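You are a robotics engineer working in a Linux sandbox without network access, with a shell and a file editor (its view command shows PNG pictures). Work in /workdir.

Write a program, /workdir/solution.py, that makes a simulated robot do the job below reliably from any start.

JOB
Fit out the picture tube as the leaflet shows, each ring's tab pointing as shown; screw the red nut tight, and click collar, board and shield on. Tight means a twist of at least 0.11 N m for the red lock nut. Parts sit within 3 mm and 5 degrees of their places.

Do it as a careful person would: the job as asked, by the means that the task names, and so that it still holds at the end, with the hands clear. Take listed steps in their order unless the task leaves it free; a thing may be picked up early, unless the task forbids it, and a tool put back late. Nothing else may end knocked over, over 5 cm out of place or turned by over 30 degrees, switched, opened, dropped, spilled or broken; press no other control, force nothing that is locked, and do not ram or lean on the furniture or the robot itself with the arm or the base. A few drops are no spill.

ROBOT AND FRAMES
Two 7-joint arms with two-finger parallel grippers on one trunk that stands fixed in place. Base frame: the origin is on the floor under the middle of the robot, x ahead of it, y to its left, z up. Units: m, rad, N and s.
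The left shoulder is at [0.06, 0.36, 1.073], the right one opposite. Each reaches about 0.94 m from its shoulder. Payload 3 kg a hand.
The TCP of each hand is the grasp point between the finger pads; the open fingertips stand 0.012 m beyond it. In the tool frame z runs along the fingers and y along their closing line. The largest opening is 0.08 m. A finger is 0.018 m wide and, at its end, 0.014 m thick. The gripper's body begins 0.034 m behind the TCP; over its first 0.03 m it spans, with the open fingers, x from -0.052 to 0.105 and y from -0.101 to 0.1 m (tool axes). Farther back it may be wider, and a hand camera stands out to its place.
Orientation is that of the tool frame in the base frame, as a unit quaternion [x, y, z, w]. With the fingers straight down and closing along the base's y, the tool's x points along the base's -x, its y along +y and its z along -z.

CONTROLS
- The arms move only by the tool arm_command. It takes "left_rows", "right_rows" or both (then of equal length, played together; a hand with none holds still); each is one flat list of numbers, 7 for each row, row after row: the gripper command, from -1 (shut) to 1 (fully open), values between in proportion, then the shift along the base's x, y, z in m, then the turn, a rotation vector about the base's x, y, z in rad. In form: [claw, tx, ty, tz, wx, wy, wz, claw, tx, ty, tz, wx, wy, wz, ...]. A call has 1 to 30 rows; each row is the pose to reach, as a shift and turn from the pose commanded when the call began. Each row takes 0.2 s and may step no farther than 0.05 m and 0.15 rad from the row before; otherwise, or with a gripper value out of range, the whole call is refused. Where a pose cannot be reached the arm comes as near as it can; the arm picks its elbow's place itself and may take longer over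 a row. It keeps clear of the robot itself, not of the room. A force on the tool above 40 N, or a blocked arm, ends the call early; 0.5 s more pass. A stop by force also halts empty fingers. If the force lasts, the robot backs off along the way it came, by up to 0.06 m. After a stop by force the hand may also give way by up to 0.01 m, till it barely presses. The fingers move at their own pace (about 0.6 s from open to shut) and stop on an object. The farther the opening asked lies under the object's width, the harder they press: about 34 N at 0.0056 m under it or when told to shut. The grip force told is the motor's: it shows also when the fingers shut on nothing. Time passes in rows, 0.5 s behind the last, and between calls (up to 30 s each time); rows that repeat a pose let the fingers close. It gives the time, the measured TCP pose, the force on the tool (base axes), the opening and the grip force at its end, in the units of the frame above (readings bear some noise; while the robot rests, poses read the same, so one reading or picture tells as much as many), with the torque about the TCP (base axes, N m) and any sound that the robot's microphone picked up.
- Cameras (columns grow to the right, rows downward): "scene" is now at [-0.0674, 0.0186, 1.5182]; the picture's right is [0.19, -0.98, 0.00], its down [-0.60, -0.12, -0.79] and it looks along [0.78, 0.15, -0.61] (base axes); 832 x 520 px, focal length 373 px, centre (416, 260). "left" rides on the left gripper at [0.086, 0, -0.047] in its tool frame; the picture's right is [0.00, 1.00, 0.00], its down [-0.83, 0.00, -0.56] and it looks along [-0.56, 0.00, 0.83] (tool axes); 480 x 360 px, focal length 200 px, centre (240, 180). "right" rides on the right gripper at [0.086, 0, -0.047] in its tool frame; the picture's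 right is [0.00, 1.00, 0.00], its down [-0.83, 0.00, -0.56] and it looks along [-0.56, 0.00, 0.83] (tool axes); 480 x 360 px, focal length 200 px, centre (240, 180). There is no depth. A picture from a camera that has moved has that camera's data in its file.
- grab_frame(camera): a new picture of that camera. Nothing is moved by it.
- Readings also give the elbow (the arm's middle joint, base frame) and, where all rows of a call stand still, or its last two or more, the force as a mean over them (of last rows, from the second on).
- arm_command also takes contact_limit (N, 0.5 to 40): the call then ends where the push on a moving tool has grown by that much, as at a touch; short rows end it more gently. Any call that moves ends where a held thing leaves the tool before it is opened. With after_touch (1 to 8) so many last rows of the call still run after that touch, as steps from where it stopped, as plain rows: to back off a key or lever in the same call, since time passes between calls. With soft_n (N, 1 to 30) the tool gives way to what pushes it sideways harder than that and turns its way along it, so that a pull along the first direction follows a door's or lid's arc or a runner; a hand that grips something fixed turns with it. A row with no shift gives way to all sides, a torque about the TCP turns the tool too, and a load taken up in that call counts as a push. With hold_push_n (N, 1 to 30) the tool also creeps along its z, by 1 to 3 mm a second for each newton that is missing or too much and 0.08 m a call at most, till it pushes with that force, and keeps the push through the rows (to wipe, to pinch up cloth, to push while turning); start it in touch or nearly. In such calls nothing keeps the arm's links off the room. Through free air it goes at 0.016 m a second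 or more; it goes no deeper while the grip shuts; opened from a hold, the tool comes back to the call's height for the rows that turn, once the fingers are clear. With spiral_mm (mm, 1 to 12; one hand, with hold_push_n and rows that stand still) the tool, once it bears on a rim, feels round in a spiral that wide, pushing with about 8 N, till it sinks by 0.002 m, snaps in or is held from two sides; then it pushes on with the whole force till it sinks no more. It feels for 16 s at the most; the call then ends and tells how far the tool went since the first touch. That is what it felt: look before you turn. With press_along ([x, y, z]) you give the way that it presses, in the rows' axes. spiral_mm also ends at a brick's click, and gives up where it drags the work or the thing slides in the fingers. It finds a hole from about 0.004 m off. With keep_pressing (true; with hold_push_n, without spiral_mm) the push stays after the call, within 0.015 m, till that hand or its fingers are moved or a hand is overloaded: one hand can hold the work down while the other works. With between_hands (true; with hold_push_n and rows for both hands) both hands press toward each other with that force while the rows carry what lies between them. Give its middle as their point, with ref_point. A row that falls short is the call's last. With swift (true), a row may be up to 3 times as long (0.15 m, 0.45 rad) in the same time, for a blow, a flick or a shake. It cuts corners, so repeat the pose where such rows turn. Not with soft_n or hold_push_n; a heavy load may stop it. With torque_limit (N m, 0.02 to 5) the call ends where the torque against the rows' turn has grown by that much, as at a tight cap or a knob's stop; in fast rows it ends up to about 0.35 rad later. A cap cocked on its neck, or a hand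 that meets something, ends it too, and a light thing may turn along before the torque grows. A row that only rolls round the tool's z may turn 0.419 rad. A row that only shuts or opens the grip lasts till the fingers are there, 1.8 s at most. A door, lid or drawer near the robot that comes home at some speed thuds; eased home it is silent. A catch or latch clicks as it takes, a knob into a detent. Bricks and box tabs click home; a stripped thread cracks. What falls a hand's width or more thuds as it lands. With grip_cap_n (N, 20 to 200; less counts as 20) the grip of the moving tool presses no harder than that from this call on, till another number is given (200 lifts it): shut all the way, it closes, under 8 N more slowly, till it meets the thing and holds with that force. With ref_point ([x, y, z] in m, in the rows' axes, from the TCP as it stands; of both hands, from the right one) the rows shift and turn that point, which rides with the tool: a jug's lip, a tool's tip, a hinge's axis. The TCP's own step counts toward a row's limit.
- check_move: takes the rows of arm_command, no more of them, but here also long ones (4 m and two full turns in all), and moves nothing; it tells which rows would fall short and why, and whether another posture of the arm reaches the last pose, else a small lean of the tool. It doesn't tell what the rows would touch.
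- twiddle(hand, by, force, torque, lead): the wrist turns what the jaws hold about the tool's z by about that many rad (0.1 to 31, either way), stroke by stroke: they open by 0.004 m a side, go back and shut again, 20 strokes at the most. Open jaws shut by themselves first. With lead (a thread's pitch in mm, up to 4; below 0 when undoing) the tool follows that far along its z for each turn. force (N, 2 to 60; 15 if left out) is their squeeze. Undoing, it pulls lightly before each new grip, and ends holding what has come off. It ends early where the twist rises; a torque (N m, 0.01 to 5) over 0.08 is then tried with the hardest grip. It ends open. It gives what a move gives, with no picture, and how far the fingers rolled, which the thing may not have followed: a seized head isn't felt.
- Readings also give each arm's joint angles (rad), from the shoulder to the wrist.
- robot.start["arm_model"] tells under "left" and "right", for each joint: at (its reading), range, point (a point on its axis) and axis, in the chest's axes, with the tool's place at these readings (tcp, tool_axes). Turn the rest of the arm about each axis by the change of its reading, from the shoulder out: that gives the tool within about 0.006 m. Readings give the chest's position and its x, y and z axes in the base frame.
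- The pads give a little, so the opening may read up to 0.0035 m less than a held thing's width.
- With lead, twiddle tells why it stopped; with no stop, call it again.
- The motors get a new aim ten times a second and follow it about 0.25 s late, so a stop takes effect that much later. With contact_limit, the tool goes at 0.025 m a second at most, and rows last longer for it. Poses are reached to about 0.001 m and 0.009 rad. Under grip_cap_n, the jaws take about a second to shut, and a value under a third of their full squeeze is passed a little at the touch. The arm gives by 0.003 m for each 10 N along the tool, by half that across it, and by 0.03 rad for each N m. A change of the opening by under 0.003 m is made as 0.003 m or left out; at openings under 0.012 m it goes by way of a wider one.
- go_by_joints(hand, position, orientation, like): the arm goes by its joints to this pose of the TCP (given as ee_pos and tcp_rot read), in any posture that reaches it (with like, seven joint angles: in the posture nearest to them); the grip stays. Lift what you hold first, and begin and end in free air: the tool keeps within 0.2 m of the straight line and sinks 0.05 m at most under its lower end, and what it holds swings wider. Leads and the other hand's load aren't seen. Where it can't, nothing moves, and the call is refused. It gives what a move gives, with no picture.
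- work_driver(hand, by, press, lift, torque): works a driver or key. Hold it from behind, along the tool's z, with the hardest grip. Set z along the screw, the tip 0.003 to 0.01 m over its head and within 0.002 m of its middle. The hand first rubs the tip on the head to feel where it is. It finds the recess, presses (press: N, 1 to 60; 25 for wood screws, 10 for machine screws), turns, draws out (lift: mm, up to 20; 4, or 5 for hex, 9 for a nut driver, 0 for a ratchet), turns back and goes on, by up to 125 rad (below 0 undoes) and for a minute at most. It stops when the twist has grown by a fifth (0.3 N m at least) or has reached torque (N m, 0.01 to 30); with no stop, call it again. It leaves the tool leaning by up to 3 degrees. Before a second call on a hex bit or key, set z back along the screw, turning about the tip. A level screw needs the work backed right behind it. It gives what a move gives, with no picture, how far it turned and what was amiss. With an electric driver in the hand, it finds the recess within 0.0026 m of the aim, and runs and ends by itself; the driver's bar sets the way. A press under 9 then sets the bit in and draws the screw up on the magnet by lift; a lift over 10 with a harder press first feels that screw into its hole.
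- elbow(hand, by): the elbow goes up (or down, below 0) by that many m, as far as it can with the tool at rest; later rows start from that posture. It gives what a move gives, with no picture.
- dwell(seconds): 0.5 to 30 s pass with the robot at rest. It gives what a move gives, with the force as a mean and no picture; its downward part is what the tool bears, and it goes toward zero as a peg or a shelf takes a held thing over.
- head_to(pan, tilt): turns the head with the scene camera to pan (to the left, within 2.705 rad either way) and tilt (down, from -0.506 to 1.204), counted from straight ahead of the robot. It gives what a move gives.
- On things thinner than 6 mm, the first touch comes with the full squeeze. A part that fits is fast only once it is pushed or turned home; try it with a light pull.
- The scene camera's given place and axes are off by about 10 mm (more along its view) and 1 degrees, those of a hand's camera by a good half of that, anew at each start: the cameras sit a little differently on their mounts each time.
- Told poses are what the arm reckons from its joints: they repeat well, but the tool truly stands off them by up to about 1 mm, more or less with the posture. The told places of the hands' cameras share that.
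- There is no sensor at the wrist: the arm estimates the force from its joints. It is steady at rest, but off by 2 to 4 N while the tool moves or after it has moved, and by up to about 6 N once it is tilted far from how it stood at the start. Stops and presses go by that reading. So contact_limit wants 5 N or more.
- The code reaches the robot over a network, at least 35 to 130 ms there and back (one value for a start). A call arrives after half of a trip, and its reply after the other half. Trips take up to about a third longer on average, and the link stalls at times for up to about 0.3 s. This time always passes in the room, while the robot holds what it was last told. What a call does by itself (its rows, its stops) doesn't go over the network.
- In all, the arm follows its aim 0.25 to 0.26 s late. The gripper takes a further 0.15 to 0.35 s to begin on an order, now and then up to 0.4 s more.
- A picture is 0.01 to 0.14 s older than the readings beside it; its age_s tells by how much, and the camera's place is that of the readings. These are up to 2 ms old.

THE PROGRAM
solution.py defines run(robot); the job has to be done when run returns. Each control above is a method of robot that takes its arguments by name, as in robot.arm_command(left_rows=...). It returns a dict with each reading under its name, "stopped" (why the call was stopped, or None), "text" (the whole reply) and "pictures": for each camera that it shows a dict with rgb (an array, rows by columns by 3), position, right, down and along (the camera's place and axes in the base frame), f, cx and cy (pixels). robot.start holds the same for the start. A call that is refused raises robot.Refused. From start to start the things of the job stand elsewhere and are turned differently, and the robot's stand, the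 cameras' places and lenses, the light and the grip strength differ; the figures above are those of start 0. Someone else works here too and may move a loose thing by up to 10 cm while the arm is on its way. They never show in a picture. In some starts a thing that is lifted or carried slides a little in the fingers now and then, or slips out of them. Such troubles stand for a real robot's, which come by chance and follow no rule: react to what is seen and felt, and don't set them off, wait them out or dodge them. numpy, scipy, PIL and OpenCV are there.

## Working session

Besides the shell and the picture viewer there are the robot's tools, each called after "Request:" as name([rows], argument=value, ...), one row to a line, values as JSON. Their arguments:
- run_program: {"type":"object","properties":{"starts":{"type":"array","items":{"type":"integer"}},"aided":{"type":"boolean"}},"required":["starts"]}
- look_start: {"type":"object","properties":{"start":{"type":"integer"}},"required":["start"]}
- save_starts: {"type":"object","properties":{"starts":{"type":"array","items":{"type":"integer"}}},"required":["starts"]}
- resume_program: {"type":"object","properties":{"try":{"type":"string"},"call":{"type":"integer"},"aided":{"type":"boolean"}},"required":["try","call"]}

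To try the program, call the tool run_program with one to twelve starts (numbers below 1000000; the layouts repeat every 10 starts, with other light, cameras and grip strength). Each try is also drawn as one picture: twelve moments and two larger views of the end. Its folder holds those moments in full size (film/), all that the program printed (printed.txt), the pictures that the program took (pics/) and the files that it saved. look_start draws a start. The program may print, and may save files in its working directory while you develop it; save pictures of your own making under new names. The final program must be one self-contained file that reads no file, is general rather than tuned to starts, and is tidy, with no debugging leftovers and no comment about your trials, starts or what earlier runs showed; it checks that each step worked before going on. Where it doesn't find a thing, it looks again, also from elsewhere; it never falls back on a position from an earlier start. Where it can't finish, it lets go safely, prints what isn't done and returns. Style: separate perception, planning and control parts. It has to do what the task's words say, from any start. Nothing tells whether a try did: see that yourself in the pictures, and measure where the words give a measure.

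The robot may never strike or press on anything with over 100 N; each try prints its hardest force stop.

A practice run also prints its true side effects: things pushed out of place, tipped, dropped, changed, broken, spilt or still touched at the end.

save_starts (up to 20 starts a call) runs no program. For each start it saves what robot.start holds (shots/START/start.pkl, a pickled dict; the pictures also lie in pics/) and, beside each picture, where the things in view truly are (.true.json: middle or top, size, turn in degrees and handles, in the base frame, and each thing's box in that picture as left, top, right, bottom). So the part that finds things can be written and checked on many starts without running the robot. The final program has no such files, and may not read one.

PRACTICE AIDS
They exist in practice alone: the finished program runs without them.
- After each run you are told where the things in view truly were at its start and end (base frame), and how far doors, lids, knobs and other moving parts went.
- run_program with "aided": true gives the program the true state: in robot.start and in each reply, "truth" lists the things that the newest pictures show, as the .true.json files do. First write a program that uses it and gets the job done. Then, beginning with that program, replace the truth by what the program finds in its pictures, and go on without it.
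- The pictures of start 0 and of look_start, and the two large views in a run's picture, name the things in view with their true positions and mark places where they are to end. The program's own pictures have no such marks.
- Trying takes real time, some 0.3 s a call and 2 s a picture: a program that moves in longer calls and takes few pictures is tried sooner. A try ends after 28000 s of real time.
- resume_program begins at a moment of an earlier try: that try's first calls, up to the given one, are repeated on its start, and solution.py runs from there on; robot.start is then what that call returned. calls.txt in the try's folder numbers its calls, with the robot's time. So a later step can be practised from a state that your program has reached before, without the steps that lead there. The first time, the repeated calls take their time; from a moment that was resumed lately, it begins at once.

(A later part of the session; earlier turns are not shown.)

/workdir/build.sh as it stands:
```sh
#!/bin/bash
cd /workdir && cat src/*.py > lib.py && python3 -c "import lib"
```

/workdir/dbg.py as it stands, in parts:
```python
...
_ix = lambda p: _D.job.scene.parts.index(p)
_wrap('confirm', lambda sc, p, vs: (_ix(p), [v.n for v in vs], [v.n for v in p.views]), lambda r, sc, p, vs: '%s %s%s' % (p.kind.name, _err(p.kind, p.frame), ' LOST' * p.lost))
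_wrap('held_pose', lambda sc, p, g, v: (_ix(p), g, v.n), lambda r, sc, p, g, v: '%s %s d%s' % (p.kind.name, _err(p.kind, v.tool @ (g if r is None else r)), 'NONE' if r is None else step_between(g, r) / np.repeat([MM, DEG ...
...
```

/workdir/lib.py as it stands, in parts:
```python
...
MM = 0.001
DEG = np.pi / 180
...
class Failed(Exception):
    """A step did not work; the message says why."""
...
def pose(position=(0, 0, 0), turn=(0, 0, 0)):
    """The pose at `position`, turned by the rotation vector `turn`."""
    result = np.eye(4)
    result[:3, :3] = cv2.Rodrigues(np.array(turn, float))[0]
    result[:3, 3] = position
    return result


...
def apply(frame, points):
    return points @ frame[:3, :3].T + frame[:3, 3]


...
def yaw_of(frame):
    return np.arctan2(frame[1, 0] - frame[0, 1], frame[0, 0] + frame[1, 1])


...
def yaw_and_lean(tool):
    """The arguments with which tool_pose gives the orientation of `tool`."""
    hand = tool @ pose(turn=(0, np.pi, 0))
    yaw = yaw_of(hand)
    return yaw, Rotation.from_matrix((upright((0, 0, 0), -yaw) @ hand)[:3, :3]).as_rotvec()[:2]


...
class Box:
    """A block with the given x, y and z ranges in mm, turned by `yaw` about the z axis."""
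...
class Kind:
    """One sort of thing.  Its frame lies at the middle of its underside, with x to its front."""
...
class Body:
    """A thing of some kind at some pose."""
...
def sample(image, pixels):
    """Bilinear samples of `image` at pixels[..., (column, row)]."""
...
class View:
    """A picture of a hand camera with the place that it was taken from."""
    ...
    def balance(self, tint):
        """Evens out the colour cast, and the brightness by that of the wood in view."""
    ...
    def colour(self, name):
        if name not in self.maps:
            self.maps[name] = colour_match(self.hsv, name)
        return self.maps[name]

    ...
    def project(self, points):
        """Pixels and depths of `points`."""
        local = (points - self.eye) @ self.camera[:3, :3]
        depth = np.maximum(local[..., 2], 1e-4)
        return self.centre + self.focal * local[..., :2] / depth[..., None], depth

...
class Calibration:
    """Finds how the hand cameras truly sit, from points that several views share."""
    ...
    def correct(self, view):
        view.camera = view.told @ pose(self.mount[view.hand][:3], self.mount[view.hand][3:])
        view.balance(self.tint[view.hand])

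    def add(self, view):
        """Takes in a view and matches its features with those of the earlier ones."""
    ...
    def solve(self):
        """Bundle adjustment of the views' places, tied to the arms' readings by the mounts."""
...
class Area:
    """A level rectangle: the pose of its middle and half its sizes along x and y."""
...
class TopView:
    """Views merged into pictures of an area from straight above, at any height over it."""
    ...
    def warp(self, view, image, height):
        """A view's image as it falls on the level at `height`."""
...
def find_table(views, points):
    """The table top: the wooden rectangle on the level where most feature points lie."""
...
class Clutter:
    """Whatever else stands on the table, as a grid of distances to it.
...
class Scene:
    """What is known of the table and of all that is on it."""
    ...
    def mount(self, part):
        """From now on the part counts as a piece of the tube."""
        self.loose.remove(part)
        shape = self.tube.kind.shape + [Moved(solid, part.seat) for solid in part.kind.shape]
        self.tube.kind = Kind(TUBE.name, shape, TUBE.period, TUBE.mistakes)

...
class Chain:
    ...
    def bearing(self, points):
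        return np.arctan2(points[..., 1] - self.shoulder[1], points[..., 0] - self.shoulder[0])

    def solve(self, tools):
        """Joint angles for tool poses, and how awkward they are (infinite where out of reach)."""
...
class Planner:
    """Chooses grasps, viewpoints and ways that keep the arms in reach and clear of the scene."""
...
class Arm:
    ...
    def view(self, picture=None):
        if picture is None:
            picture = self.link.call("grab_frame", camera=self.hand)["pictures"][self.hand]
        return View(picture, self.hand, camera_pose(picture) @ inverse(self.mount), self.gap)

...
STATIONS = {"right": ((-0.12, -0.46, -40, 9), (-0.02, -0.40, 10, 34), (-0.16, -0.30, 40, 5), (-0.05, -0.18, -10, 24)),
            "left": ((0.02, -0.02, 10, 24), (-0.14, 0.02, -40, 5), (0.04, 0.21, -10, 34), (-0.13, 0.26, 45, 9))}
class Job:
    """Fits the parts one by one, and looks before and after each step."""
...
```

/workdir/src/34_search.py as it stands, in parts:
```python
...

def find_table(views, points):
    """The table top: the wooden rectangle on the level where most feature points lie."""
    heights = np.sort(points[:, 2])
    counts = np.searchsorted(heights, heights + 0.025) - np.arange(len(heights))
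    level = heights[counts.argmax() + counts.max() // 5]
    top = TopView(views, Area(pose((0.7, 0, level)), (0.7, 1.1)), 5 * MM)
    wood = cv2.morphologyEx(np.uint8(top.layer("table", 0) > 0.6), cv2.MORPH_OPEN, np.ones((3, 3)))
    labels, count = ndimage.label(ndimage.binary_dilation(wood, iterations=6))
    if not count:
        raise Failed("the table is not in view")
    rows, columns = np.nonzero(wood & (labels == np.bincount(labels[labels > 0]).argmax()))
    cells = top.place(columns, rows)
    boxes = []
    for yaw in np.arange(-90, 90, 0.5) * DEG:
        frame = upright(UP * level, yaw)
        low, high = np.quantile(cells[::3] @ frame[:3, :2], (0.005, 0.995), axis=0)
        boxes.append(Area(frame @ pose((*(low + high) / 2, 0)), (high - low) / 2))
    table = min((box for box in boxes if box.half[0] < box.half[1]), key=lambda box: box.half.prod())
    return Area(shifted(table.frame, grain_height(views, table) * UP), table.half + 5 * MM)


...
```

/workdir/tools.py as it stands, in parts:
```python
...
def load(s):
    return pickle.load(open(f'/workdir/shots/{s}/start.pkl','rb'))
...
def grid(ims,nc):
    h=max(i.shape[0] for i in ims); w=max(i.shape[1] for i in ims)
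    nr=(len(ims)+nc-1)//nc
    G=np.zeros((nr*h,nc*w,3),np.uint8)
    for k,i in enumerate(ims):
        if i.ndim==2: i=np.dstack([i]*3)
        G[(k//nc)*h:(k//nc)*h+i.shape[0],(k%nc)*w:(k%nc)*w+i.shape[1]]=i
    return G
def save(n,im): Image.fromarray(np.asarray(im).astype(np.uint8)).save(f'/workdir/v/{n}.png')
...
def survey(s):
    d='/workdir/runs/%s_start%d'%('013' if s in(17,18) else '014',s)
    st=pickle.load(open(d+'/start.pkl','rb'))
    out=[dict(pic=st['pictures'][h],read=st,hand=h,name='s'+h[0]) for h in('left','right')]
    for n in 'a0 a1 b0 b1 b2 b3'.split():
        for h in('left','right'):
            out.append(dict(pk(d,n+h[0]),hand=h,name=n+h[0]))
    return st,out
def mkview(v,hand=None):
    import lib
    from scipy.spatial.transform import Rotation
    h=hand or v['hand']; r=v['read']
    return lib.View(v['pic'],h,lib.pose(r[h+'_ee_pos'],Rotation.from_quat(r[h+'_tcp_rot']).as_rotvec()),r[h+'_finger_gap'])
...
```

Request:
run_program(starts=[1,7,5,9], aided=true)

```text
start 1: the program ran to its end; ended at 65 s after 32 calls; force stops 0; side effects: none; picture: runs/017_start1/film.png
truly, at the start (base frame, m): picture tube middle [0.728, 0.195, 0.968], turned -94.0 degrees; blue degaussing coil middle [0.674, 0.44, 0.865], turned 84.0 degrees; deflection yoke middle [0.704, 0.483, 0.898], turned -58.0 degrees; purple magnet ring middle [0.672, 0.016, 0.878], turned -86.0 degrees; white spacer middle [0.747, 0.021, 0.878], turned -86.0 degrees; green magnet ring middle [0.677, -0.051, 0.878], turned -86.0 degrees; white spacer middle [0.752, -0.045, 0.878], turned -86.0 degrees; yellow magnet ring middle [0.681, -0.117, 0.878], turned -86.0 degrees; white spacer middle [0.756, -0.112, 0.878], turned -86.0 degrees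; red lock nut middle [0.761, -0.179, 0.88], turned 4.0 degrees; steel neck collar middle [0.693, -0.183, 0.88], turned 4.0 degrees; brown neck board middle [0.827, 0.472, 0.871], turned 143.0 degrees; tin shield middle [0.588, -0.262, 0.867], turned -68.0 degrees; ring board middle [0.699, -0.082, 0.869], turned -86.0 degrees; leaflet middle [0.936, -0.075, 0.993], turned -90.0 degrees
truly, at the end (base frame, m): picture tube middle [0.728, 0.195, 0.968], turned -94.0 degrees; blue degaussing coil middle [0.674, 0.44, 0.865], turned 84.0 degrees; deflection yoke middle [0.704, 0.483, 0.898], turned -58.0 degrees; purple magnet ring middle [0.672, 0.016, 0.878], turned -86.0 degrees; white spacer middle [0.747, 0.021, 0.878], turned -86.0 degrees; green magnet ring middle [0.677, -0.051, 0.878], turned -86.0 degrees; white spacer middle [0.752, -0.045, 0.878], turned -86.0 degrees; yellow magnet ring middle [0.681, -0.117, 0.878], turned -86.0 degrees; white spacer middle [0.756, -0.112, 0.878], turned -86.0 degrees; red lock nut middle [0.761, -0.179, 0.88], turned 4.0 degrees; steel neck collar middle [0.693, -0.183, 0.88], turned 4.0 degrees; brown neck board middle [0.827, 0.472, 0.871], turned 143.0 degrees; tin shield middle [0.588, -0.262, 0.867], turned -68.0 degrees; yoke rest middle [0.91, 0.335, 0.87], turned -90.0 degrees; ring board middle [0.699, -0.082, 0.869], turned -86.0 degrees; leaflet middle [0.936, -0.075, 0.993], turned -90.0 degrees
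truly, parts that move: small spray bottle trigger turns from 0 (shut) to 20 (open) degrees: -0 at the start, -0 to -0 on the way, -0 at the end
.py", line 2202, in run
    self.gauge_tube()
    ~~~~~~~~~~~~~~~^^
  File "solution.py", line 2283, in g
    try: return f(self, *a)
                ~^^^^^^^^^^
  File "solution.py", line 1971, in gauge_tube
    track_tube(self.scene, views, 3 * MM)
    ~~~~~~~~~~^^^^^^^^^^^^^^^^^^^^^^^^^^^
  File "solution.py", line 2263, in g
    _log(name, 'v%d' % _D.n, after(r, *a, **k), '|', ' '.join('%.2f/%.2f' % x for x in _D.fits[:8])); return r
                             ~~~~~^^^^^^^^^^^^
  File "solution.py", line 2271, in <lambda>
    _wrap('track_tube', lambda sc, vs, sl, *a: ([v.n for v in vs], sl), lambda r, sc, *a: _err(sc.tube.kind, sc.tube.frame) + ' LOST' * sc.tube.lost)
                                                                                                                              ~~~~~~~~^~~~~~~~~~~~~~
TypeError: can't multiply sequence by non-int of type 'numpy.bool'

cpu 23 views 17 loose ['coil', 'yoke', 'purple ring', 'spacer', 'green ring', 'spacer', 'yellow ring', 'spacer', 'nut', 'collar', 'board', 'shield']

start 7: the program ran to its end; ended at 26 s after 12 calls; force stops 0; side effects: none; picture: runs/017_start7/film.png
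truly, at the start (base frame, m): picture tube middle [0.616, -0.299, 0.968], turned -141.0 degrees; blue degaussing coil middle [0.769, -0.063, 0.865], turned 47.0 degrees; deflection yoke middle [0.827, -0.222, 0.898], turned 126.0 degrees; purple magnet ring middle [0.482, -0.426, 0.878], turned -133.0 degrees; white spacer middle [0.537, -0.478, 0.878], turned -133.0 degrees; green magnet ring middle [0.436, -0.475, 0.878], turned -133.0 degrees; white spacer middle [0.491, -0.527, 0.878], turned -133.0 degrees; yellow magnet ring middle [0.39, -0.524, 0.878], turned -133.0 degrees; white spacer middle [0.446, -0.575, 0.878], turned -133.0 degrees; red lock nut middle [0.4, -0.624, 0.88], turned -43.0 degrees; steel neck collar middle [0.35, -0.578, 0.88], turned -43.0 degrees; brown neck board middle [0.836, -0.457, 0.871], turned 2.0 degrees; tin shield middle [0.335, -0.493, 0.875], turned 73.0 degrees; ring board middle [0.428, -0.513, 0.869], turned -133.0 degrees; leaflet middle [0.609, -0.645, 0.993], turned -133.0 degrees
truly, at the end (base frame, m): picture tube middle [0.616, -0.299, 0.968], turned -141.0 degrees; blue degaussing coil middle [0.769, -0.063, 0.865], turned 47.0 degrees; deflection yoke middle [0.827, -0.222, 0.898], turned 126.0 degrees; purple magnet ring middle [0.482, -0.426, 0.878], turned -133.0 degrees; white spacer middle [0.537, -0.478, 0.878], turned -133.0 degrees; green magnet ring middle [0.436, -0.475, 0.878], turned -133.0 degrees; white spacer middle [0.491, -0.527, 0.878], turned -133.0 degrees; yellow magnet ring middle [0.39, -0.524, 0.878], turned -133.0 degrees; white spacer middle [0.446, -0.575, 0.878], turned -133.0 degrees; red lock nut middle [0.4, -0.624, 0.88], turned -43.0 degrees; steel neck collar middle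 [0.35, -0.578, 0.88], turned -43.0 degrees; brown neck board middle [0.836, -0.457, 0.871], turned 2.0 degrees; tin shield middle [0.335, -0.493, 0.875], turned 73.0 degrees
26 survey: the right arm did not get through (stopped in row 20 (right hand): the arm was blocked (forearm on something o
Stopped: the right arm did not get through (stopped in row 20 (right hand): the arm was blocked (forearm on something outside); the commanded pose is now the measured one).
cpu 2 views 7 loose ['coil', 'yoke', 'purple ring', 'spacer', 'green ring', 'spacer', 'yellow ring', 'spacer', 'nut', 'collar', 'board', 'shield']

start 5: the program ran to its end; ended at 65 s after 32 calls; force stops 0; side effects: none; picture: runs/017_start5/film.png
truly, at the start (base frame, m): picture tube middle [0.694, 0.132, 0.968], turned -6.0 degrees; blue degaussing coil middle [0.688, 0.391, 0.865], turned 174.0 degrees; deflection yoke middle [0.67, 0.398, 0.898], turned -23.0 degrees; purple magnet ring middle [0.692, -0.038, 0.878], turned -88.0 degrees; white spacer middle [0.767, -0.036, 0.878], turned -88.0 degrees; green magnet ring middle [0.694, -0.105, 0.878], turned -88.0 degrees; white spacer middle [0.769, -0.103, 0.878], turned -88.0 degrees; yellow magnet ring middle [0.696, -0.172, 0.878], turned -88.0 degrees; white spacer middle [0.771, -0.169, 0.878], turned -88.0 degrees; red lock nut middle [0.774, -0.236, 0.88], turned 2.0 degrees; steel neck collar middle [0.706, -0.238, 0.88], turned 2.0 degrees; brown neck board middle [0.853, 0.464, 0.871], turned 1.0 degrees; tin shield middle [0.621, -0.217, 0.874], turned 171.0 degrees; ring board middle [0.715, -0.138, 0.869], turned -88.0 degrees
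truly, at the end (base frame, m): picture tube middle [0.694, 0.132, 0.968], turned -6.0 degrees; blue degaussing coil middle [0.688, 0.391, 0.865], turned 174.0 degrees; deflection yoke middle [0.67, 0.398, 0.898], turned -23.0 degrees; purple magnet ring middle [0.692, -0.038, 0.878], turned -88.0 degrees; white spacer middle [0.767, -0.036, 0.878], turned -88.0 degrees; green magnet ring middle [0.694, -0.105, 0.878], turned -88.0 degrees; white spacer middle [0.769, -0.103, 0.878], turned -88.0 degrees; yellow magnet ring middle [0.696, -0.172, 0.878], turned -88.0 degrees; white spacer middle [0.771, -0.169, 0.878], turned -88.0 degrees; red lock nut middle [0.774, -0.236, 0.88], turned 2.0 degrees; steel neck collar middle [0.706, -0.238, 0.88], turned 2.0 degrees; brown neck board middle [0.853, 0.464, 0.871], turned 1.0 degrees; tin shield middle [0.621, -0.217, 0.874], turned 171.0 degrees; leaflet middle [0.939, -0.063, 0.993], turned -91.0 degrees; yoke rest middle [0.91, 0.335, 0.87], turned -90.0 degrees; ring board middle [0.715, -0.138, 0.869], turned -88.0 degrees
truly, parts that move: small spray bottle trigger turns from 0 (shut) to 20 (open) degrees: -0 at the start, -0 to -0 on the way, -0 at the end
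.py", line 2202, in run
    self.gauge_tube()
    ~~~~~~~~~~~~~~~^^
  File "solution.py", line 2283, in g
    try: return f(self, *a)
                ~^^^^^^^^^^
  File "solution.py", line 1971, in gauge_tube
    track_tube(self.scene, views, 3 * MM)
    ~~~~~~~~~~^^^^^^^^^^^^^^^^^^^^^^^^^^^
  File "solution.py", line 2263, in g
    _log(name, 'v%d' % _D.n, after(r, *a, **k), '|', ' '.join('%.2f/%.2f' % x for x in _D.fits[:8])); return r
                             ~~~~~^^^^^^^^^^^^
  File "solution.py", line 2271, in <lambda>
    _wrap('track_tube', lambda sc, vs, sl, *a: ([v.n for v in vs], sl), lambda r, sc, *a: _err(sc.tube.kind, sc.tube.frame) + ' LOST' * sc.tube.lost)
                                                                                                                              ~~~~~~~~^~~~~~~~~~~~~~
TypeError: can't multiply sequence by non-int of type 'numpy.bool'

cpu 23 views 17 loose ['coil', 'yoke', 'purple ring', 'spacer', 'green ring', 'spacer', 'yellow ring', 'spacer', 'nut', 'collar', 'board', 'shield']

start 9: the program ran to its end; ended at 64 s after 33 calls; force stops 0; side effects: none; picture: runs/017_start9/film.png
truly, at the start (base frame, m): picture tube middle [0.723, 0.166, 0.968], turned -92.0 degrees; blue degaussing coil middle [0.669, 0.41, 0.865], turned -88.0 degrees; deflection yoke middle [0.933, 0.203, 0.898], turned 167.0 degrees; purple magnet ring middle [0.667, -0.026, 0.878], turned -90.0 degrees; white spacer middle [0.743, -0.026, 0.878], turned -90.0 degrees; green magnet ring middle [0.667, -0.093, 0.878], turned -90.0 degrees; white spacer middle [0.743, -0.093, 0.878], turned -90.0 degrees; yellow magnet ring middle [0.667, -0.16, 0.878], turned -90.0 degrees; white spacer middle [0.743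, -0.16, 0.878], turned -90.0 degrees; red lock nut middle [0.743, -0.226, 0.88], turned 0.0 degrees; steel neck collar middle [0.675, -0.226, 0.88], turned 0.0 degrees; brown neck board middle [0.805, 0.503, 0.871], turned 93.0 degrees; tin shield middle [0.579, 0.053, 0.867], turned -27.0 degrees; ring board middle [0.688, -0.126, 0.869], turned -90.0 degrees; leaflet middle [0.936, -0.075, 0.993], turned -90.0 degrees; small spray bottle trigger middle [0.72, 0.619, 1.04], turned to -0.0 degrees (shut 0.0, open 20.0)
truly, at the end (base frame, m): picture tube middle [0.723, 0.166, 0.968], turned -92.0 degrees; blue degaussing coil middle [0.669, 0.41, 0.865], turned -88.0 degrees; deflection yoke middle [0.933, 0.203, 0.898], turned 167.0 degrees; purple magnet ring middle [0.667, -0.026, 0.878], turned -90.0 degrees; white spacer middle [0.743, -0.026, 0.878], turned -90.0 degrees; green magnet ring middle [0.667, -0.093, 0.878], turned -90.0 degrees; white spacer middle [0.743, -0.093, 0.878], turned -90.0 degrees; yellow magnet ring middle [0.667, -0.16, 0.878], turned -90.0 degrees; white spacer middle [0.743, -0.16, 0.878], turned -90.0 degrees; red lock nut middle [0.743, -0.226, 0.88], turned 0.0 degrees; steel neck collar middle [0.675, -0.226, 0.88], turned 0.0 degrees; brown neck board middle [0.805, 0.503, 0.871], turned 93.0 degrees; tin shield middle [0.579, 0.053, 0.867], turned -27.0 degrees; yoke rest middle [0.91, 0.335, 0.87], turned -90.0 degrees; leaflet middle [0.936, -0.075, 0.993], turned -90.0 degrees; ring board middle [0.688, -0.126, 0.869], turned -90.0 degrees
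truly, parts that move: small spray bottle trigger turns from 0 (shut) to 20 (open) degrees: -0 at the start, -0 to -0 on the way, -0 at the end
.py", line 2202, in run
    self.gauge_tube()
    ~~~~~~~~~~~~~~~^^
  File "solution.py", line 2283, in g
    try: return f(self, *a)
                ~^^^^^^^^^^
  File "solution.py", line 1971, in gauge_tube
    track_tube(self.scene, views, 3 * MM)
    ~~~~~~~~~~^^^^^^^^^^^^^^^^^^^^^^^^^^^
  File "solution.py", line 2263, in g
    _log(name, 'v%d' % _D.n, after(r, *a, **k), '|', ' '.join('%.2f/%.2f' % x for x in _D.fits[:8])); return r
                             ~~~~~^^^^^^^^^^^^
  File "solution.py", line 2271, in <lambda>
    _wrap('track_tube', lambda sc, vs, sl, *a: ([v.n for v in vs], sl), lambda r, sc, *a: _err(sc.tube.kind, sc.tube.frame) + ' LOST' * sc.tube.lost)
                                                                                                                              ~~~~~~~~^~~~~~~~~~~~~~
TypeError: can't multiply sequence by non-int of type 'numpy.bool'

cpu 22 views 17 loose ['coil', 'yoke', 'purple ring', 'spacer', 'green ring', 'spacer', 'yellow ring', 'spacer', 'nut', 'collar', 'board', 'shield']
```

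```bash
cd /workdir; sed -i "s/' LOST' \* p.lost/' LOST' * int(p.lost)/; s/' LOST' \* sc.tube.lost/' LOST' * int(sc.tube.lost)/" dbg.py; cat runs/017_start7/log.txt; cat runs/017_start7/calls.txt | cut -c1-200; cat runs/017_start1/log.txt; ls runs/017_start7/film
```

```text
   0 c0   SURVEY
   2 c1      l arm_com {} [331.9, -46.9, 1180.7] F [2.0, -1.1, -2.1] gap 0.0799 J3 0.063 ["left joints allow a turn about the tool's z of: [5.061, -0.698]"]
   5 c3      l arm_com {} [362.0, -46.9, 1180.9] F [-0.3, -2.1, -1.4] gap 0.0799 J3 0.112 ["left joints allow a turn about the tool's z of: [4.014, -1.745]"]
   7 c5      r arm_com {} [391.7, -571.7, 1186.4] F [0.5, 1.1, -0.6] gap 0.0799 J3 0.028 ["right joints allow a turn about the tool's z of: [2.094, -3.665]"]
  10 c7      r arm_com {} [421.7, -571.8, 1186.3] F [0.8, 2.5, 0.2] gap 0.0799 J3 -0.115 ["right joints allow a turn about the tool's z of: [3.84, -3.491]"]
  14 c9      l arm_com {} [399.4, 360.4, 1191.4] F [-0.6, 0.2, -0.5] gap 0.0799 J3 -0.319 ["left joints allow a turn about the tool's z of: [4.712, -3.142]"]
  20 c10     r arm_com {} [197.8, -395.3, 1163.1] F [0.7, 0.6, 2.0] gap 0.0799 J3 0.143 ["right joints allow a turn about the tool's z of: [1.92, -5.585]"]
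  26 c12     r arm_com {} [113.6, -533.1, 1198.1] F [0.4, -0.1, 0.3] gap 0.0799 J3 -0.342 ["right joints allow a turn about the tool's z of: [4.887, -3.491]", 'the right forearm leant on something, up to 30 N', 'stops so far: 1', 'stopped in row 20 (right hand): the arm was blocked (forearm on something outside)']
  26 c12   FAILED the right arm did not get through (stopped in row 20 (right hand): the arm was blocked (forearm on something outside); the commanded pose is now the measured one)
1 2.1 s arm_command
2 2.2 s grab_frame
3 5.0 s arm_command
4 5.0 s grab_frame
5 7.1 s arm_command
6 7.1 s grab_frame
7 10.0 s arm_command
8 10.0 s grab_frame
9 13.6 s arm_command
10 20.2 s arm_command
11 20.3 s grab_frame
12 26.2 s arm_command
   0 c0   SURVEY
   2 c1      l arm_com {} [549.2, 213.1, 1153.2] F [-0.1, 1.1, 0.5] gap 0.08 J3 0.037 ["left joints allow a turn about the tool's z of: [4.363, -1.222]"]
   5 c3      l arm_com {} [579.2, 213.1, 1153.2] F [1.7, 0.9, 0.3] gap 0.08 J3 0.087 ["left joints allow a turn about the tool's z of: [3.316, -2.269]"]
   7 c5      r arm_com {} [603.8, -259.0, 1155.5] F [-0.6, -0.7, -1.2] gap 0.08 J3 0.033 ["right joints allow a turn about the tool's z of: [1.396, -4.363]"]
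  10 c7      r arm_com {} [633.9, -259.2, 1154.7] F [-1.2, -1.8, 1.1] gap 0.08 J3 0.113 ["right joints allow a turn about the tool's z of: [2.443, -3.142]"]
  12 c9      l arm_com {} [400.0, 359.6, 1192.9] F [1.8, 0.7, 0.2] gap 0.08 J3 -0.009 ["left joints allow a turn about the tool's z of: [4.887, -3.142]"]
  15 c10     r arm_com {} [674.7, -227.8, 1169.3] F [-1.8, -2.6, 0.7] gap 0.08 J3 0.054 ["right joints allow a turn about the tool's z of: [1.396, -4.538]"]
  18 c12     r arm_com {} [655.6, -221.6, 1138.9] F [2.0, -0.3, 0.8] gap 0.08 J3 0.129 ["right joints allow a turn about the tool's z of: [2.269, -3.491]"]
  20 c14     r arm_com {} [613.5, -111.7, 1165.2] F [-1.9, -3.7, 1.3] gap 0.08 J3 0.262 ["right joints allow a turn about the tool's z of: [2.793, -3.142]"]
  22 c16     r arm_com {} [561.7, -14.7, 1197.4] F [0.7, -1.3, -1.1] gap 0.08 J3 0.271 ["right joints allow a turn about the tool's z of: [1.745, -3.84]"]
  25 c18     r arm_com {} [399.9, -360.3, 1192.8] F [-0.3, -0.8, -1.2] gap 0.08 J3 -0.065 ["right joints allow a turn about the tool's z of: [3.142, -4.712]"]
  28 c19     l arm_com {} [718.5, 217.1, 1156.3] F [-0.3, -0.7, 0.0] gap 0.08 J3 0.117 ["left joints allow a turn about the tool's z of: [4.014, -1.92]"]
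  30 c21     l arm_com {} [650.3, 236.9, 1167.9] F [-0.7, -0.9, 0.3] gap 0.08 J3 0.188 ["left joints allow a turn about the tool's z of: [3.142, -2.793]"]
  33 c23     l arm_com {} [680.3, 455.3, 1137.7] F [2.1, -0.8, -0.6] gap 0.08 J3 -0.003 ["left joints allow a turn about the tool's z of: [3.491, -2.269]"]
  35 c25     l arm_com {} [639.7, 486.6, 1168.3] F [1.8, 2.3, -1.1] gap 0.08 J3 -0.12 ["left joints allow a turn about the tool's z of: [4.363, -1.396]"]
  35 c26   find_things v14 tube [728, 195, 859]; coil [675, 440, 859]; yoke [702, 480, 863]; purple ring [679, 17, 876]; spacer [756, -112, 877]; green ring [683, -50, 876]; spacer [752, -45, 876]; yellow ring [688, -116, 876]; spacer [747, 21, 877]; nut [760, -178, 876]; collar [693, -183, 875]; board [827, 471, 859]; shield [587, -261, 860]; ring board [699, -82, 859] | 0.55/0.77 0.32/0.71 0.81/0.89 0.80/0.90 0.48/0.65 0.51/0.77 0.56/0.78 0.44/0.84
  35 c26  GAUGE_TUBE
  59 c27     l arm_com {} [713.0, 180.4, 1137.8] F [1.4, -1.2, -1.3] gap 0.08 J3 0.056 ["left joints allow a turn about the tool's z of: [4.887, -1.047]"]
  62 c29     l arm_com {} [707.5, 199.6, 1137.6] F [1.4, 0.1, 1.3] gap 0.08 J3 0.166 ["left joints allow a turn about the tool's z of: [3.84, -2.094]"]
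  65 c31     l arm_com {} [722.2, 214.5, 1137.5] F [-1.2, -0.5, -0.2] gap 0.08 J3 0.278 ["left joints allow a turn about the tool's z of: [2.793, -3.142]"]
00_0s.png
01_0s.png
02_5s.png
03_5s.png
04_14s.png
05_14s.png
06_20s.png
07_20s.png
08_26s.png
09_26s.png
10_26s.png
11_26s.png
```

View /workdir/runs/017_start7/film.png

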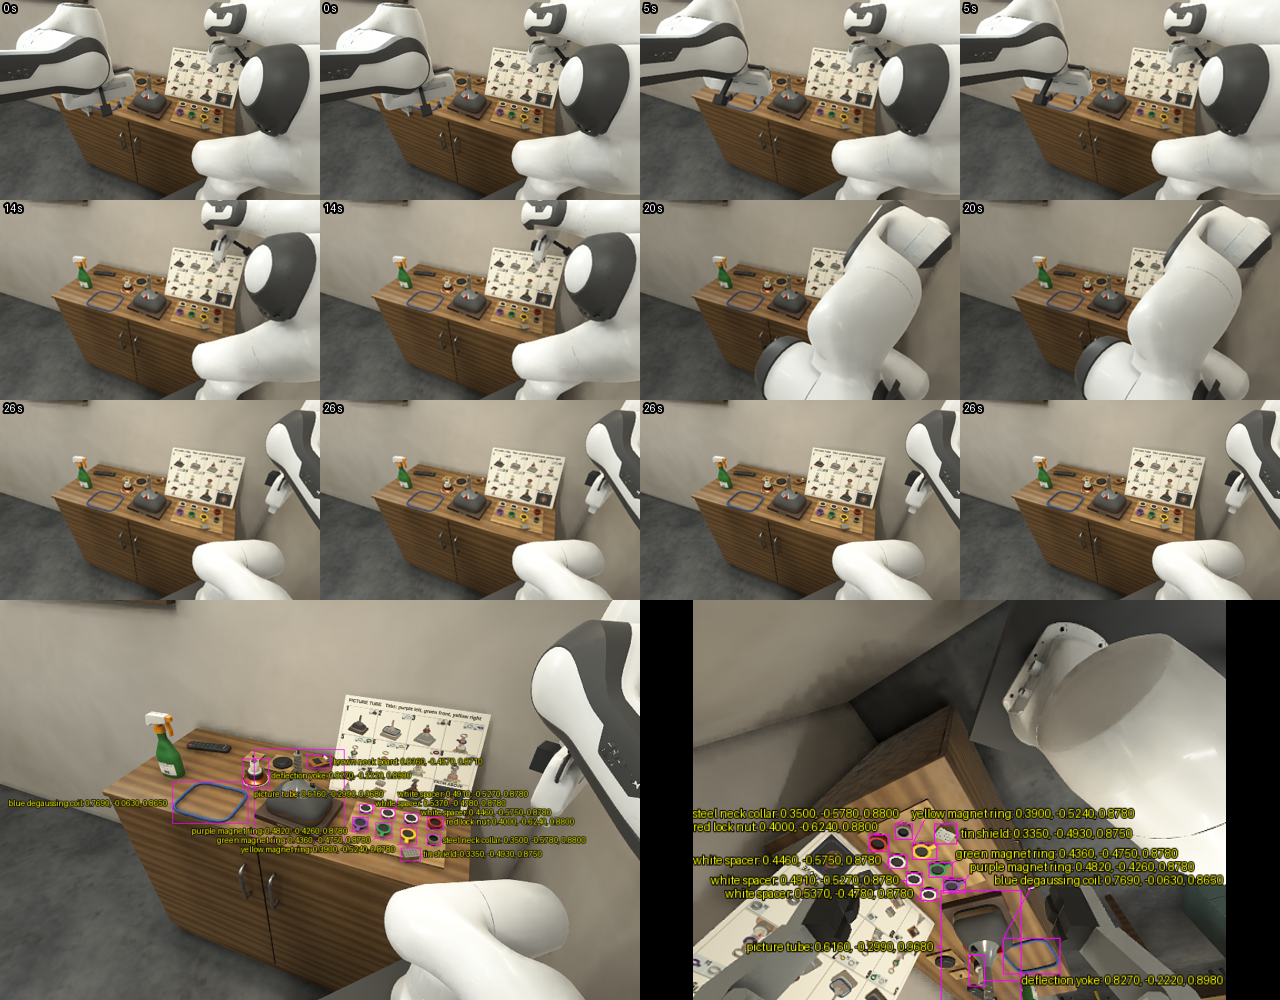

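```bash
cd /workdir; cat > off.py <<'E'
"offline replay helpers"
import glob, pickle, numpy as np, lib
from lib import *
from tools import grid, save, up, overlay
np.set_printoptions(precision=3, suppress=True, linewidth=200)
def D(run,s): return glob.glob('/workdir/runs/%03d_start%d'%(run,s))[0]
def P(d,n): return pickle.load(open(f'{d}/{n}.pkl','rb'))
def V(d,n,st=None):
    p,h,tool,gap,truth=P(d,'v%03d'%n); v=View(p,h,tool,gap); v.truth=truth; v.n=n
    if st:
        c=Calibration(); c.mount=st['mount']; c.tint=st['tint']; c.correct(v)
    return v
class FakeRobot:
    class Refused(Exception): pass
    def __init__(s,d): s.start=P(d,'start')
def job_at(d,st):
    j=Job(FakeRobot(d)); j.calibration.mount=st['mount']; j.calibration.tint=st['tint']
    sc=j.scene=Scene(Area(*st['table'])); j.planner=Planner(sc,j.arms)
    for t,f,l in zip([sc.tube,sc.tray,*sc.parts],st['frames'],st['lost']): t.frame,t.lost=f,l
    for p,l in zip(sc.parts,st['loose']):
        if not l: sc.mount(p)
    try:
        _,(corner,g),fx=P(d,'room'); c=Clutter.__new__(Clutter); c.corner,c.grid=corner,np.float64(g); sc.clutter=c
        sc.fixtures=[Body(Kind('leaflet',[Box(None,*np.c_[lo,hi]/MM)]),f) for f,lo,hi in fx]
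    except FileNotFoundError: pass
    return j
E
cat > t.py <<'E'
from off import *
d=D(17,7); j=Job(FakeRobot(d)); c=j.calibration
for n in range(1,7): c.add(V(d,n))
print(c.solve()); t=find_table(c.views,c.points); print(t.frame,t.half, yaw_of(t.frame)/DEG)
for x,y,b,p in STATIONS['right']: 
    pt=apply(t.frame,np.array([x,y,0])); print(pt, j.arms[1].chain.bearing(pt)/DEG)
v=V(d,7); print(v.tool, yaw_and_lean(v.tool))
save('a',grid([V(d,n).rgb for n in range(1,8)],4))
E
OMP_NUM_THREADS=1 python3 t.py
```

```text
True
[[ 0.508  0.862  0.     0.659]
 [-0.862  0.508  0.    -0.216]
 [ 0.     0.     1.     0.861]
 [ 0.     0.     0.     1.   ]] [0.299 0.551] -59.5
[ 0.201 -0.346  0.861] 5.722867008346602
[ 0.304 -0.401  0.861] -9.676524965193728
[ 0.319 -0.23   0.861] 26.639496270605246
[ 0.478 -0.264  0.861] 12.927239185367288
[[ 0.062  0.997  0.046  0.199]
 [ 0.815 -0.077  0.574 -0.396]
 [ 0.576  0.002 -0.817  1.163]
 [ 0.     0.     0.     1.   ]] (np.float64(-1.6473856006883372), array([0.002, 0.614]))
```

View /workdir/v/a.png

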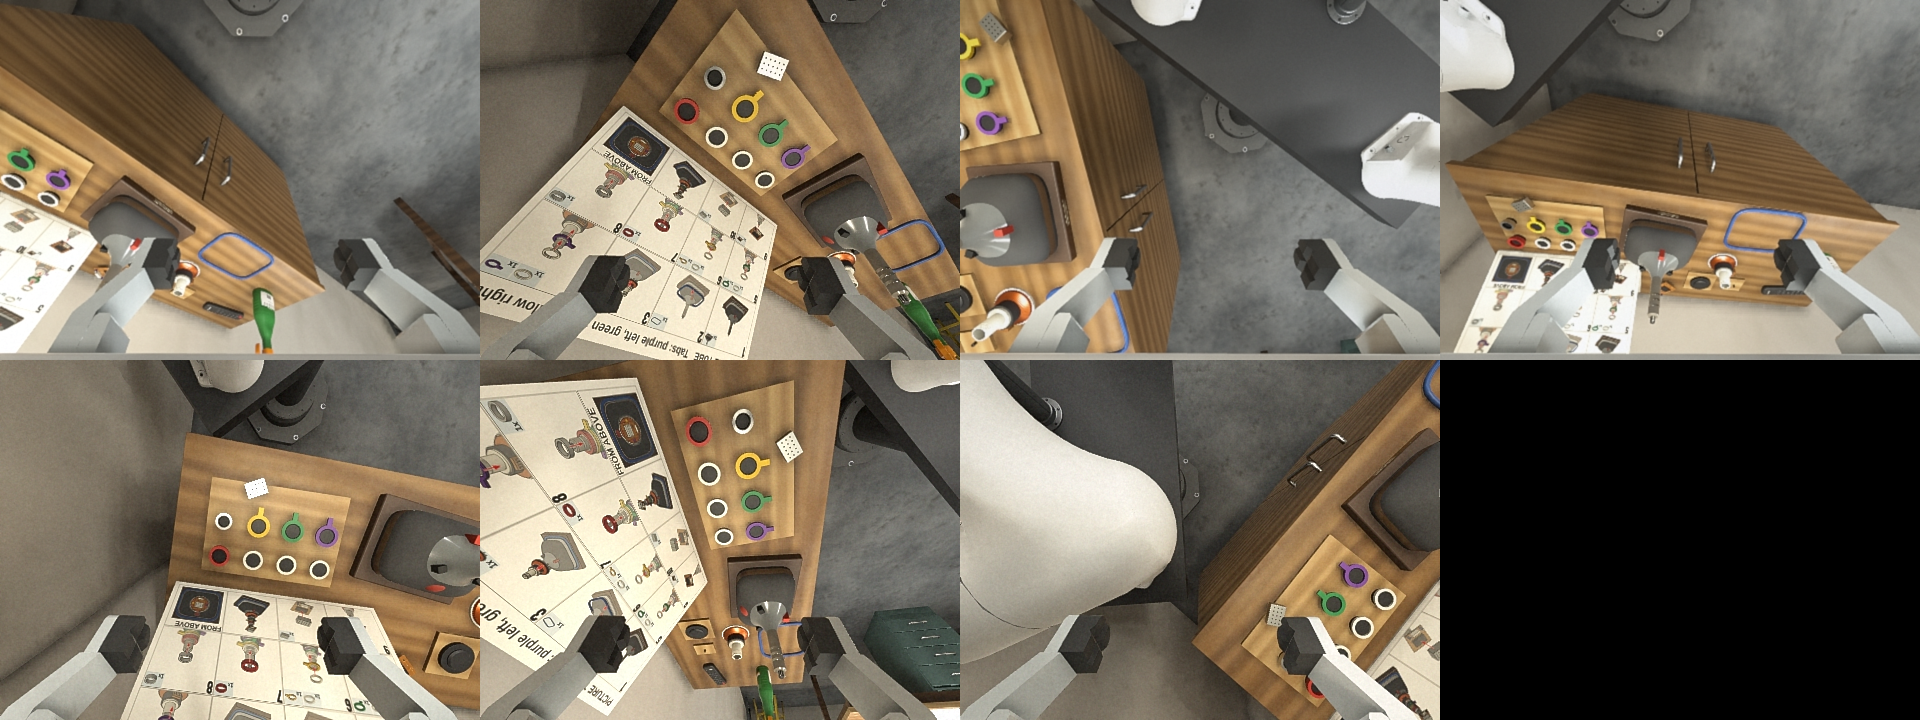

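```bash
cd /workdir; cat > t_tab.py <<'E'
from off import *
import tools, sys, os
sets={}
if os.path.exists('tabsets.pkl'): sets=pickle.load(open('tabsets.pkl','rb'))
else:
    def pack(c): return [(v.camera.copy(), c.tint[v.hand]) for v in c.views], c.points.copy()
    for s in range(10,20):
        st,VV=tools.survey(s)
        for k in (6,14):
            c=Calibration(); [c.add(tools.mkview(v)) for v in VV[:k]]; c.solve(); sets[s,k]=pack(c)
    for s in (1,5,7,9):
        for k in (6,14)[:1 if s==7 else 2]:
            c=Calibration(); [c.add(V(D(17,s),n)) for n in range(1,k+1)]; c.solve(); sets[s,k]=pack(c)
    pickle.dump(sets,open('tabsets.pkl','wb'))
ims=[]
for (s,k),(cams,pts) in sets.items():
    vs=[tools.mkview(v) for v in tools.survey(s)[1][:k]] if s>=10 else [V(D(17,s),n) for n in range(1,k+1)]
    for v,(cam,t) in zip(vs,cams): v.camera=cam; v.balance(t)
    t=find_table(vs,pts); print(s,k,t.frame[:3,3],t.half,'%.1f'%(yaw_of(t.frame)/DEG))
    if k==6:
        top=TopView(vs,Area(pose((0.7,0,0.86)),(0.7,1.1)),5*MM)
        seen=np.array([top.warp(v,np.float32(v.steepness>0.3),0) for v in vs]); wood=np.array([top.warp(v,v.colour('table')*(v.steepness>0.3),0) for v in vs])
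        ims.append(np.uint8(np.dstack([(seen-wood).sum(0).clip(0,2)*127,wood.sum(0).clip(0,2)*127,0*wood[0]])))
save('a',grid(ims,7))
E
OMP_NUM_THREADS=1 python3 t_tab.py
```

```text
10 6 [0.741 0.196 0.917] [0.198 0.501] -0.5
10 14 [0.795 0.25  0.861] [0.24  0.555] 0.0
11 6 [0.767 0.238 0.862] [0.251 0.547] -2.0
11 14 [0.792 0.249 0.86 ] [0.241 0.557] -1.0
12 6 [0.782 0.237 0.86 ] [0.242 0.542] 0.0
12 14 [0.795 0.247 0.86 ] [0.24  0.552] 0.0
13 6 [0.754 0.102 0.933] [0.205 0.501] -6.5
13 14 [0.838 0.146 0.86 ] [0.236 0.553] -0.5
14 6 [0.788 0.242 0.866] [0.237 0.547] 0.0
14 14 [0.795 0.247 0.865] [0.24  0.552] 0.0
15 6 [0.776 0.232 0.865] [0.244 0.537] 0.0
15 14 [0.792 0.246 0.86 ] [0.24  0.553] -0.5
16 6 [0.738 0.239 0.861] [0.237 0.548] -0.5
16 14 [0.745 0.25  0.86 ] [0.24  0.555] 0.0
17 6 [ 0.73  -0.312  0.865] [0.243 0.546] -44.5
17 14 [ 0.74  -0.313  0.861] [0.247 0.556] -44.5
18 6 [0.789 0.244 0.865] [0.237 0.548] -1.0
18 14 [0.793 0.248 0.861] [0.24  0.557] -0.5
19 6 [0.75  0.24  0.862] [0.265 0.54 ] 0.0
19 14 [0.792 0.252 0.86 ] [0.242 0.557] 0.0
1 6 [0.781 0.235 0.863] [0.251 0.539] 2.0
1 14 [0.792 0.248 0.86 ] [0.241 0.556] -1.0
5 6 [0.772 0.238 0.861] [0.254 0.547] -1.5
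5 14 [0.791 0.247 0.861] [0.24  0.556] -1.0
7 6 [ 0.659 -0.216  0.861] [0.299 0.551] -59.5
9 6 [0.788 0.245 0.859] [0.252 0.549] 2.0
9 14 [0.795 0.247 0.861] [0.24  0.552] 0.0
```

View /workdir/v/a.png

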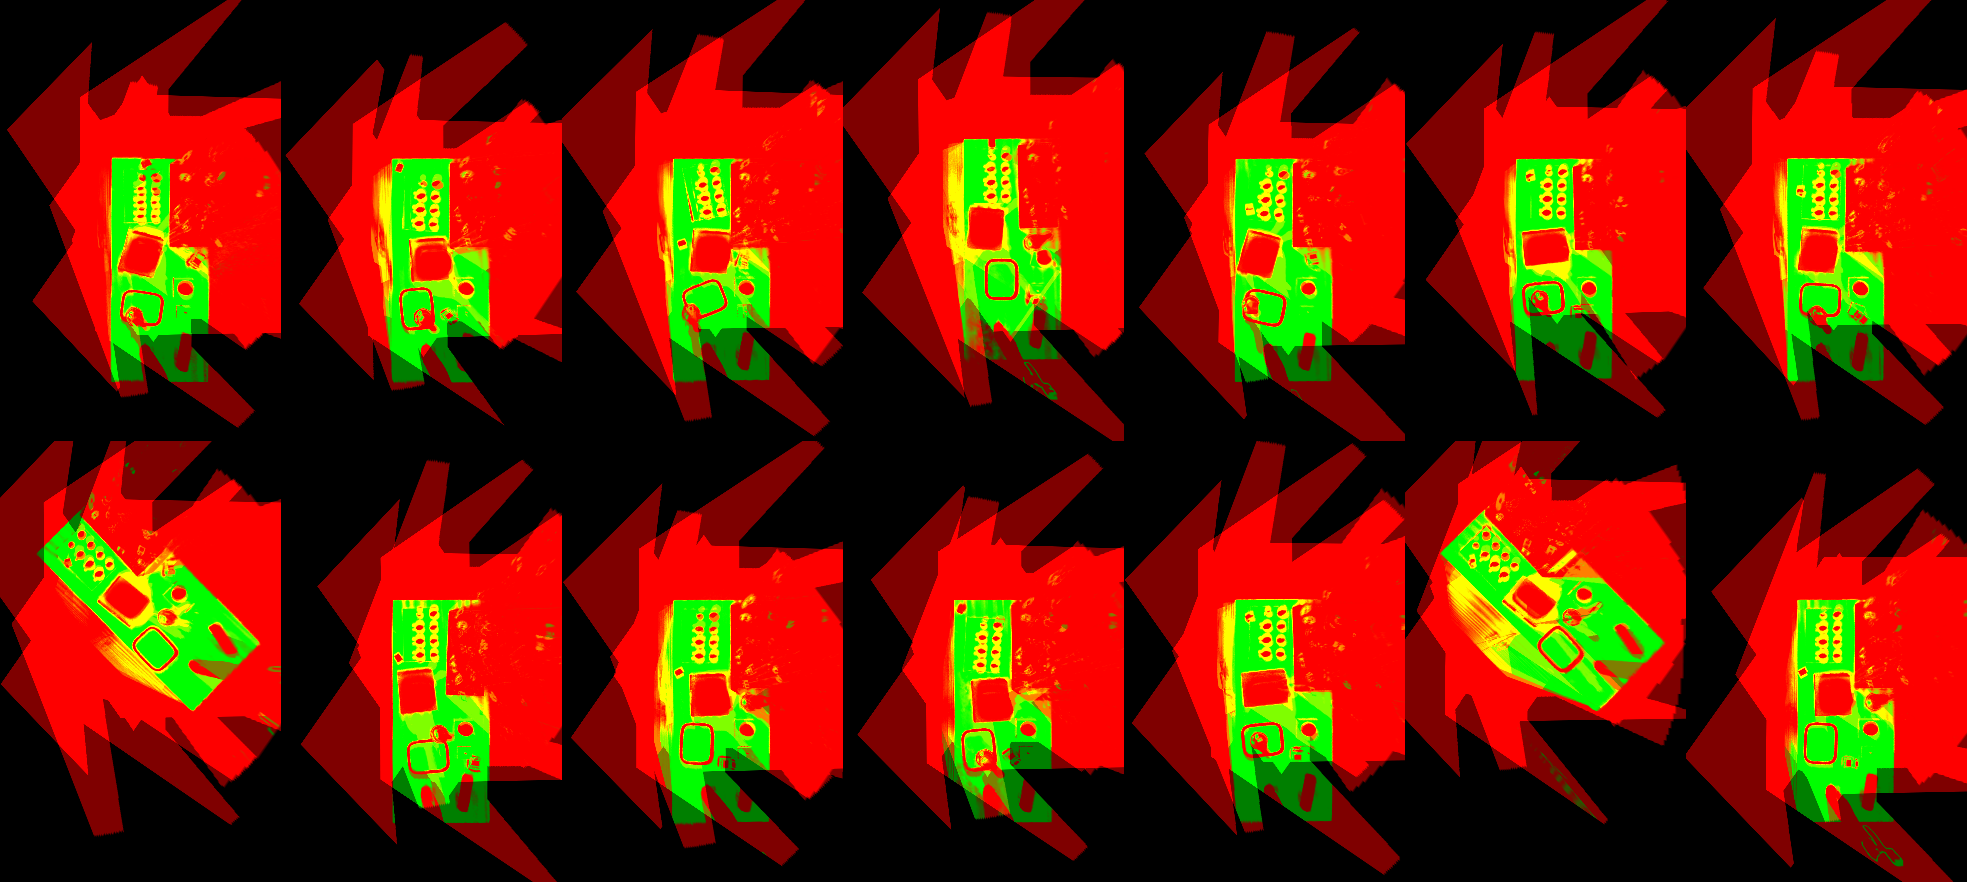

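```bash
cd /workdir; python3 - <<'E'
p='src/34_search.py'; s=open(p).read()
old=s[s.index('def find_table'):s.index('    labels, count = ndimage.label(ndimage.binary_dilation')]
new='''def wood_votes(views, look_up):
    """How many views show wood at some places and how many show something else there.

    `look_up` takes a view and an image of its size, and gives the image's values at those places.
    """
    seen = [np.float32(view.steepness > 0.3) for view in views]
    wood = sum(look_up(view, view.colour("table") * mask) for view, mask in zip(views, seen))
    return wood, sum(map(look_up, views, seen)) - wood


def find_table(views, points):
    """The table top: the wooden rectangle on the level where most feature points amid wood lie."""
    wood, other = wood_votes(views, lambda view, image: sample(cv2.blur(image, (41, 41)), view.project(points)[0]))
    heights = np.sort(points[wood > 0.6 * other, 2])
    if len(heights) < 5:
        raise Failed("the table is not in view")
    counts = np.searchsorted(heights, heights + 0.025) - np.arange(len(heights))
    level = heights[counts.argmax() + counts.max() // 5]
    top = TopView(views, Area(pose((0.7, 0, level)), (0.7, 1.1)), 5 * MM)
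    wood, other = wood_votes(views, lambda view, image: top.warp(view, image, 0))
    wood = cv2.morphologyEx(np.uint8((wood > 0.7) & (other < 0.2 + 0.12 * wood)), cv2.MORPH_OPEN, np.ones((3, 3)))
'''
s=s.replace(old,new); open(p,'w').write(s)
E
./build.sh; OMP_NUM_THREADS=1 python3 t_tab.py
```

```text
Traceback (most recent call last):
  File "/workdir/t_tab.py", line 19, in <module>
    t=find_table(vs,pts); print(s,k,t.frame[:3,3],t.half,'%.1f'%(yaw_of(t.frame)/DEG))
  File "/workdir/lib.py", line 886, in find_table
    raise Failed("the table is not in view")
lib.Failed: the table is not in view
```

```bash
cd /workdir; cat > t.py <<'E'
from off import *
import tools
sets=pickle.load(open('tabsets.pkl','rb'))
for (s,k),(cams,pts) in sets.items():
    if k!=6: continue
    vs=[tools.mkview(v) for v in tools.survey(s)[1][:k]] if s>=10 else [V(D(17,s),n) for n in range(1,k+1)]
    for v,(cam,t) in zip(vs,cams): v.camera=cam; v.balance(t)
    wood, other = wood_votes(vs, lambda view, image: sample(cv2.blur(image, (41, 41)), view.project(pts)[0]))
    r=wood/(wood+other+1e-6)
    print(s,len(pts),np.histogram(pts[:,2],[0,.8,.85,.87,.89,.92,.95,1,2])[0],np.histogram(pts[r>0.2,2],[0,.8,.85,.87,.89,.92,.95,1,2])[0], np.sort(pts[r>0.3,2])[:12])
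E
OMP_NUM_THREADS=1 python3 t.py
```

```text
10 20 [0 0 2 3 3 7 4 1] [0 0 2 3 2 2 0 0] [0.864 0.868 0.874 0.875 0.877 0.891 0.891]
11 36 [ 0  0  3 21  6  4  2  0] [ 0  0  3 21  0  0  0  0] [0.866 0.867 0.869 0.87  0.871 0.871 0.871 0.872 0.874 0.874 0.877 0.878]
12 37 [ 1  0  5 13  7  2  6  3] [ 0  0  5 13  0  0  0  0] [0.864 0.865 0.867 0.869 0.869 0.87  0.872 0.874 0.874 0.875 0.875 0.876]
13 55 [ 1  0  3  8 10  8 17  8] [1 0 3 7 0 0 1 0] [0.723 0.867 0.868 0.869 0.872 0.876 0.878 0.879 0.881]
14 69 [ 0  0  6 22 14  9 10  8] [ 0  0  6 22  1  1  0  0] [0.864 0.867 0.868 0.868 0.869 0.869 0.871 0.872 0.872 0.874 0.874 0.874]
15 88 [ 2  0  9 22 10 16 10 19] [ 1  0  9 22  1  0  0  0] [0.721 0.864 0.867 0.867 0.867 0.868 0.868 0.868 0.869 0.87  0.872 0.872]
16 24 [ 0  0  6 10  1  1  2  4] [ 0  0  6 10  0  0  0  0] [0.856 0.863 0.863 0.866 0.868 0.868 0.871 0.873 0.873 0.875 0.879 0.886]
17 23 [0 0 5 8 4 3 3 0] [0 0 5 8 2 1 0 0] [0.852 0.863 0.866 0.866 0.869 0.87  0.871 0.874 0.876 0.879 0.879 0.879]
18 45 [ 1  0  5 12 11  5  7  4] [ 1  0  5 11  1  0  0  0] [0.866 0.868 0.868 0.869 0.87  0.873 0.875 0.875 0.879 0.88  0.881 0.881]
19 35 [ 0  0  3 12  6  8  6  0] [ 0  0  3 12  5  0  0  0] [0.865 0.867 0.869 0.87  0.87  0.874 0.875 0.879 0.879 0.88  0.882 0.882]
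1 35 [ 0  0  5 16  4  3  7  0] [ 0  0  5 15  1  0  1  0] [0.861 0.862 0.867 0.868 0.868 0.87  0.872 0.873 0.873 0.875 0.878 0.878]
5 29 [0 0 6 8 7 4 3 1] [0 0 6 8 0 0 0 0] [0.865 0.866 0.866 0.868 0.868 0.869 0.87  0.871 0.872 0.879 0.88  0.88 ]
7 30 [ 0  0  1 11  2  6  8  2] [ 0  0  1 11  2  1  0  1] [0.868 0.873 0.873 0.875 0.876 0.88  0.88  0.882 0.882 0.883 0.884 0.89 ]
9 37 [ 0  0  6 15  4  6  4  2] [ 0  0  6 15  2  1  0  0] [0.853 0.857 0.86  0.86  0.865 0.87  0.872 0.873 0.874 0.875 0.875 0.875]
```

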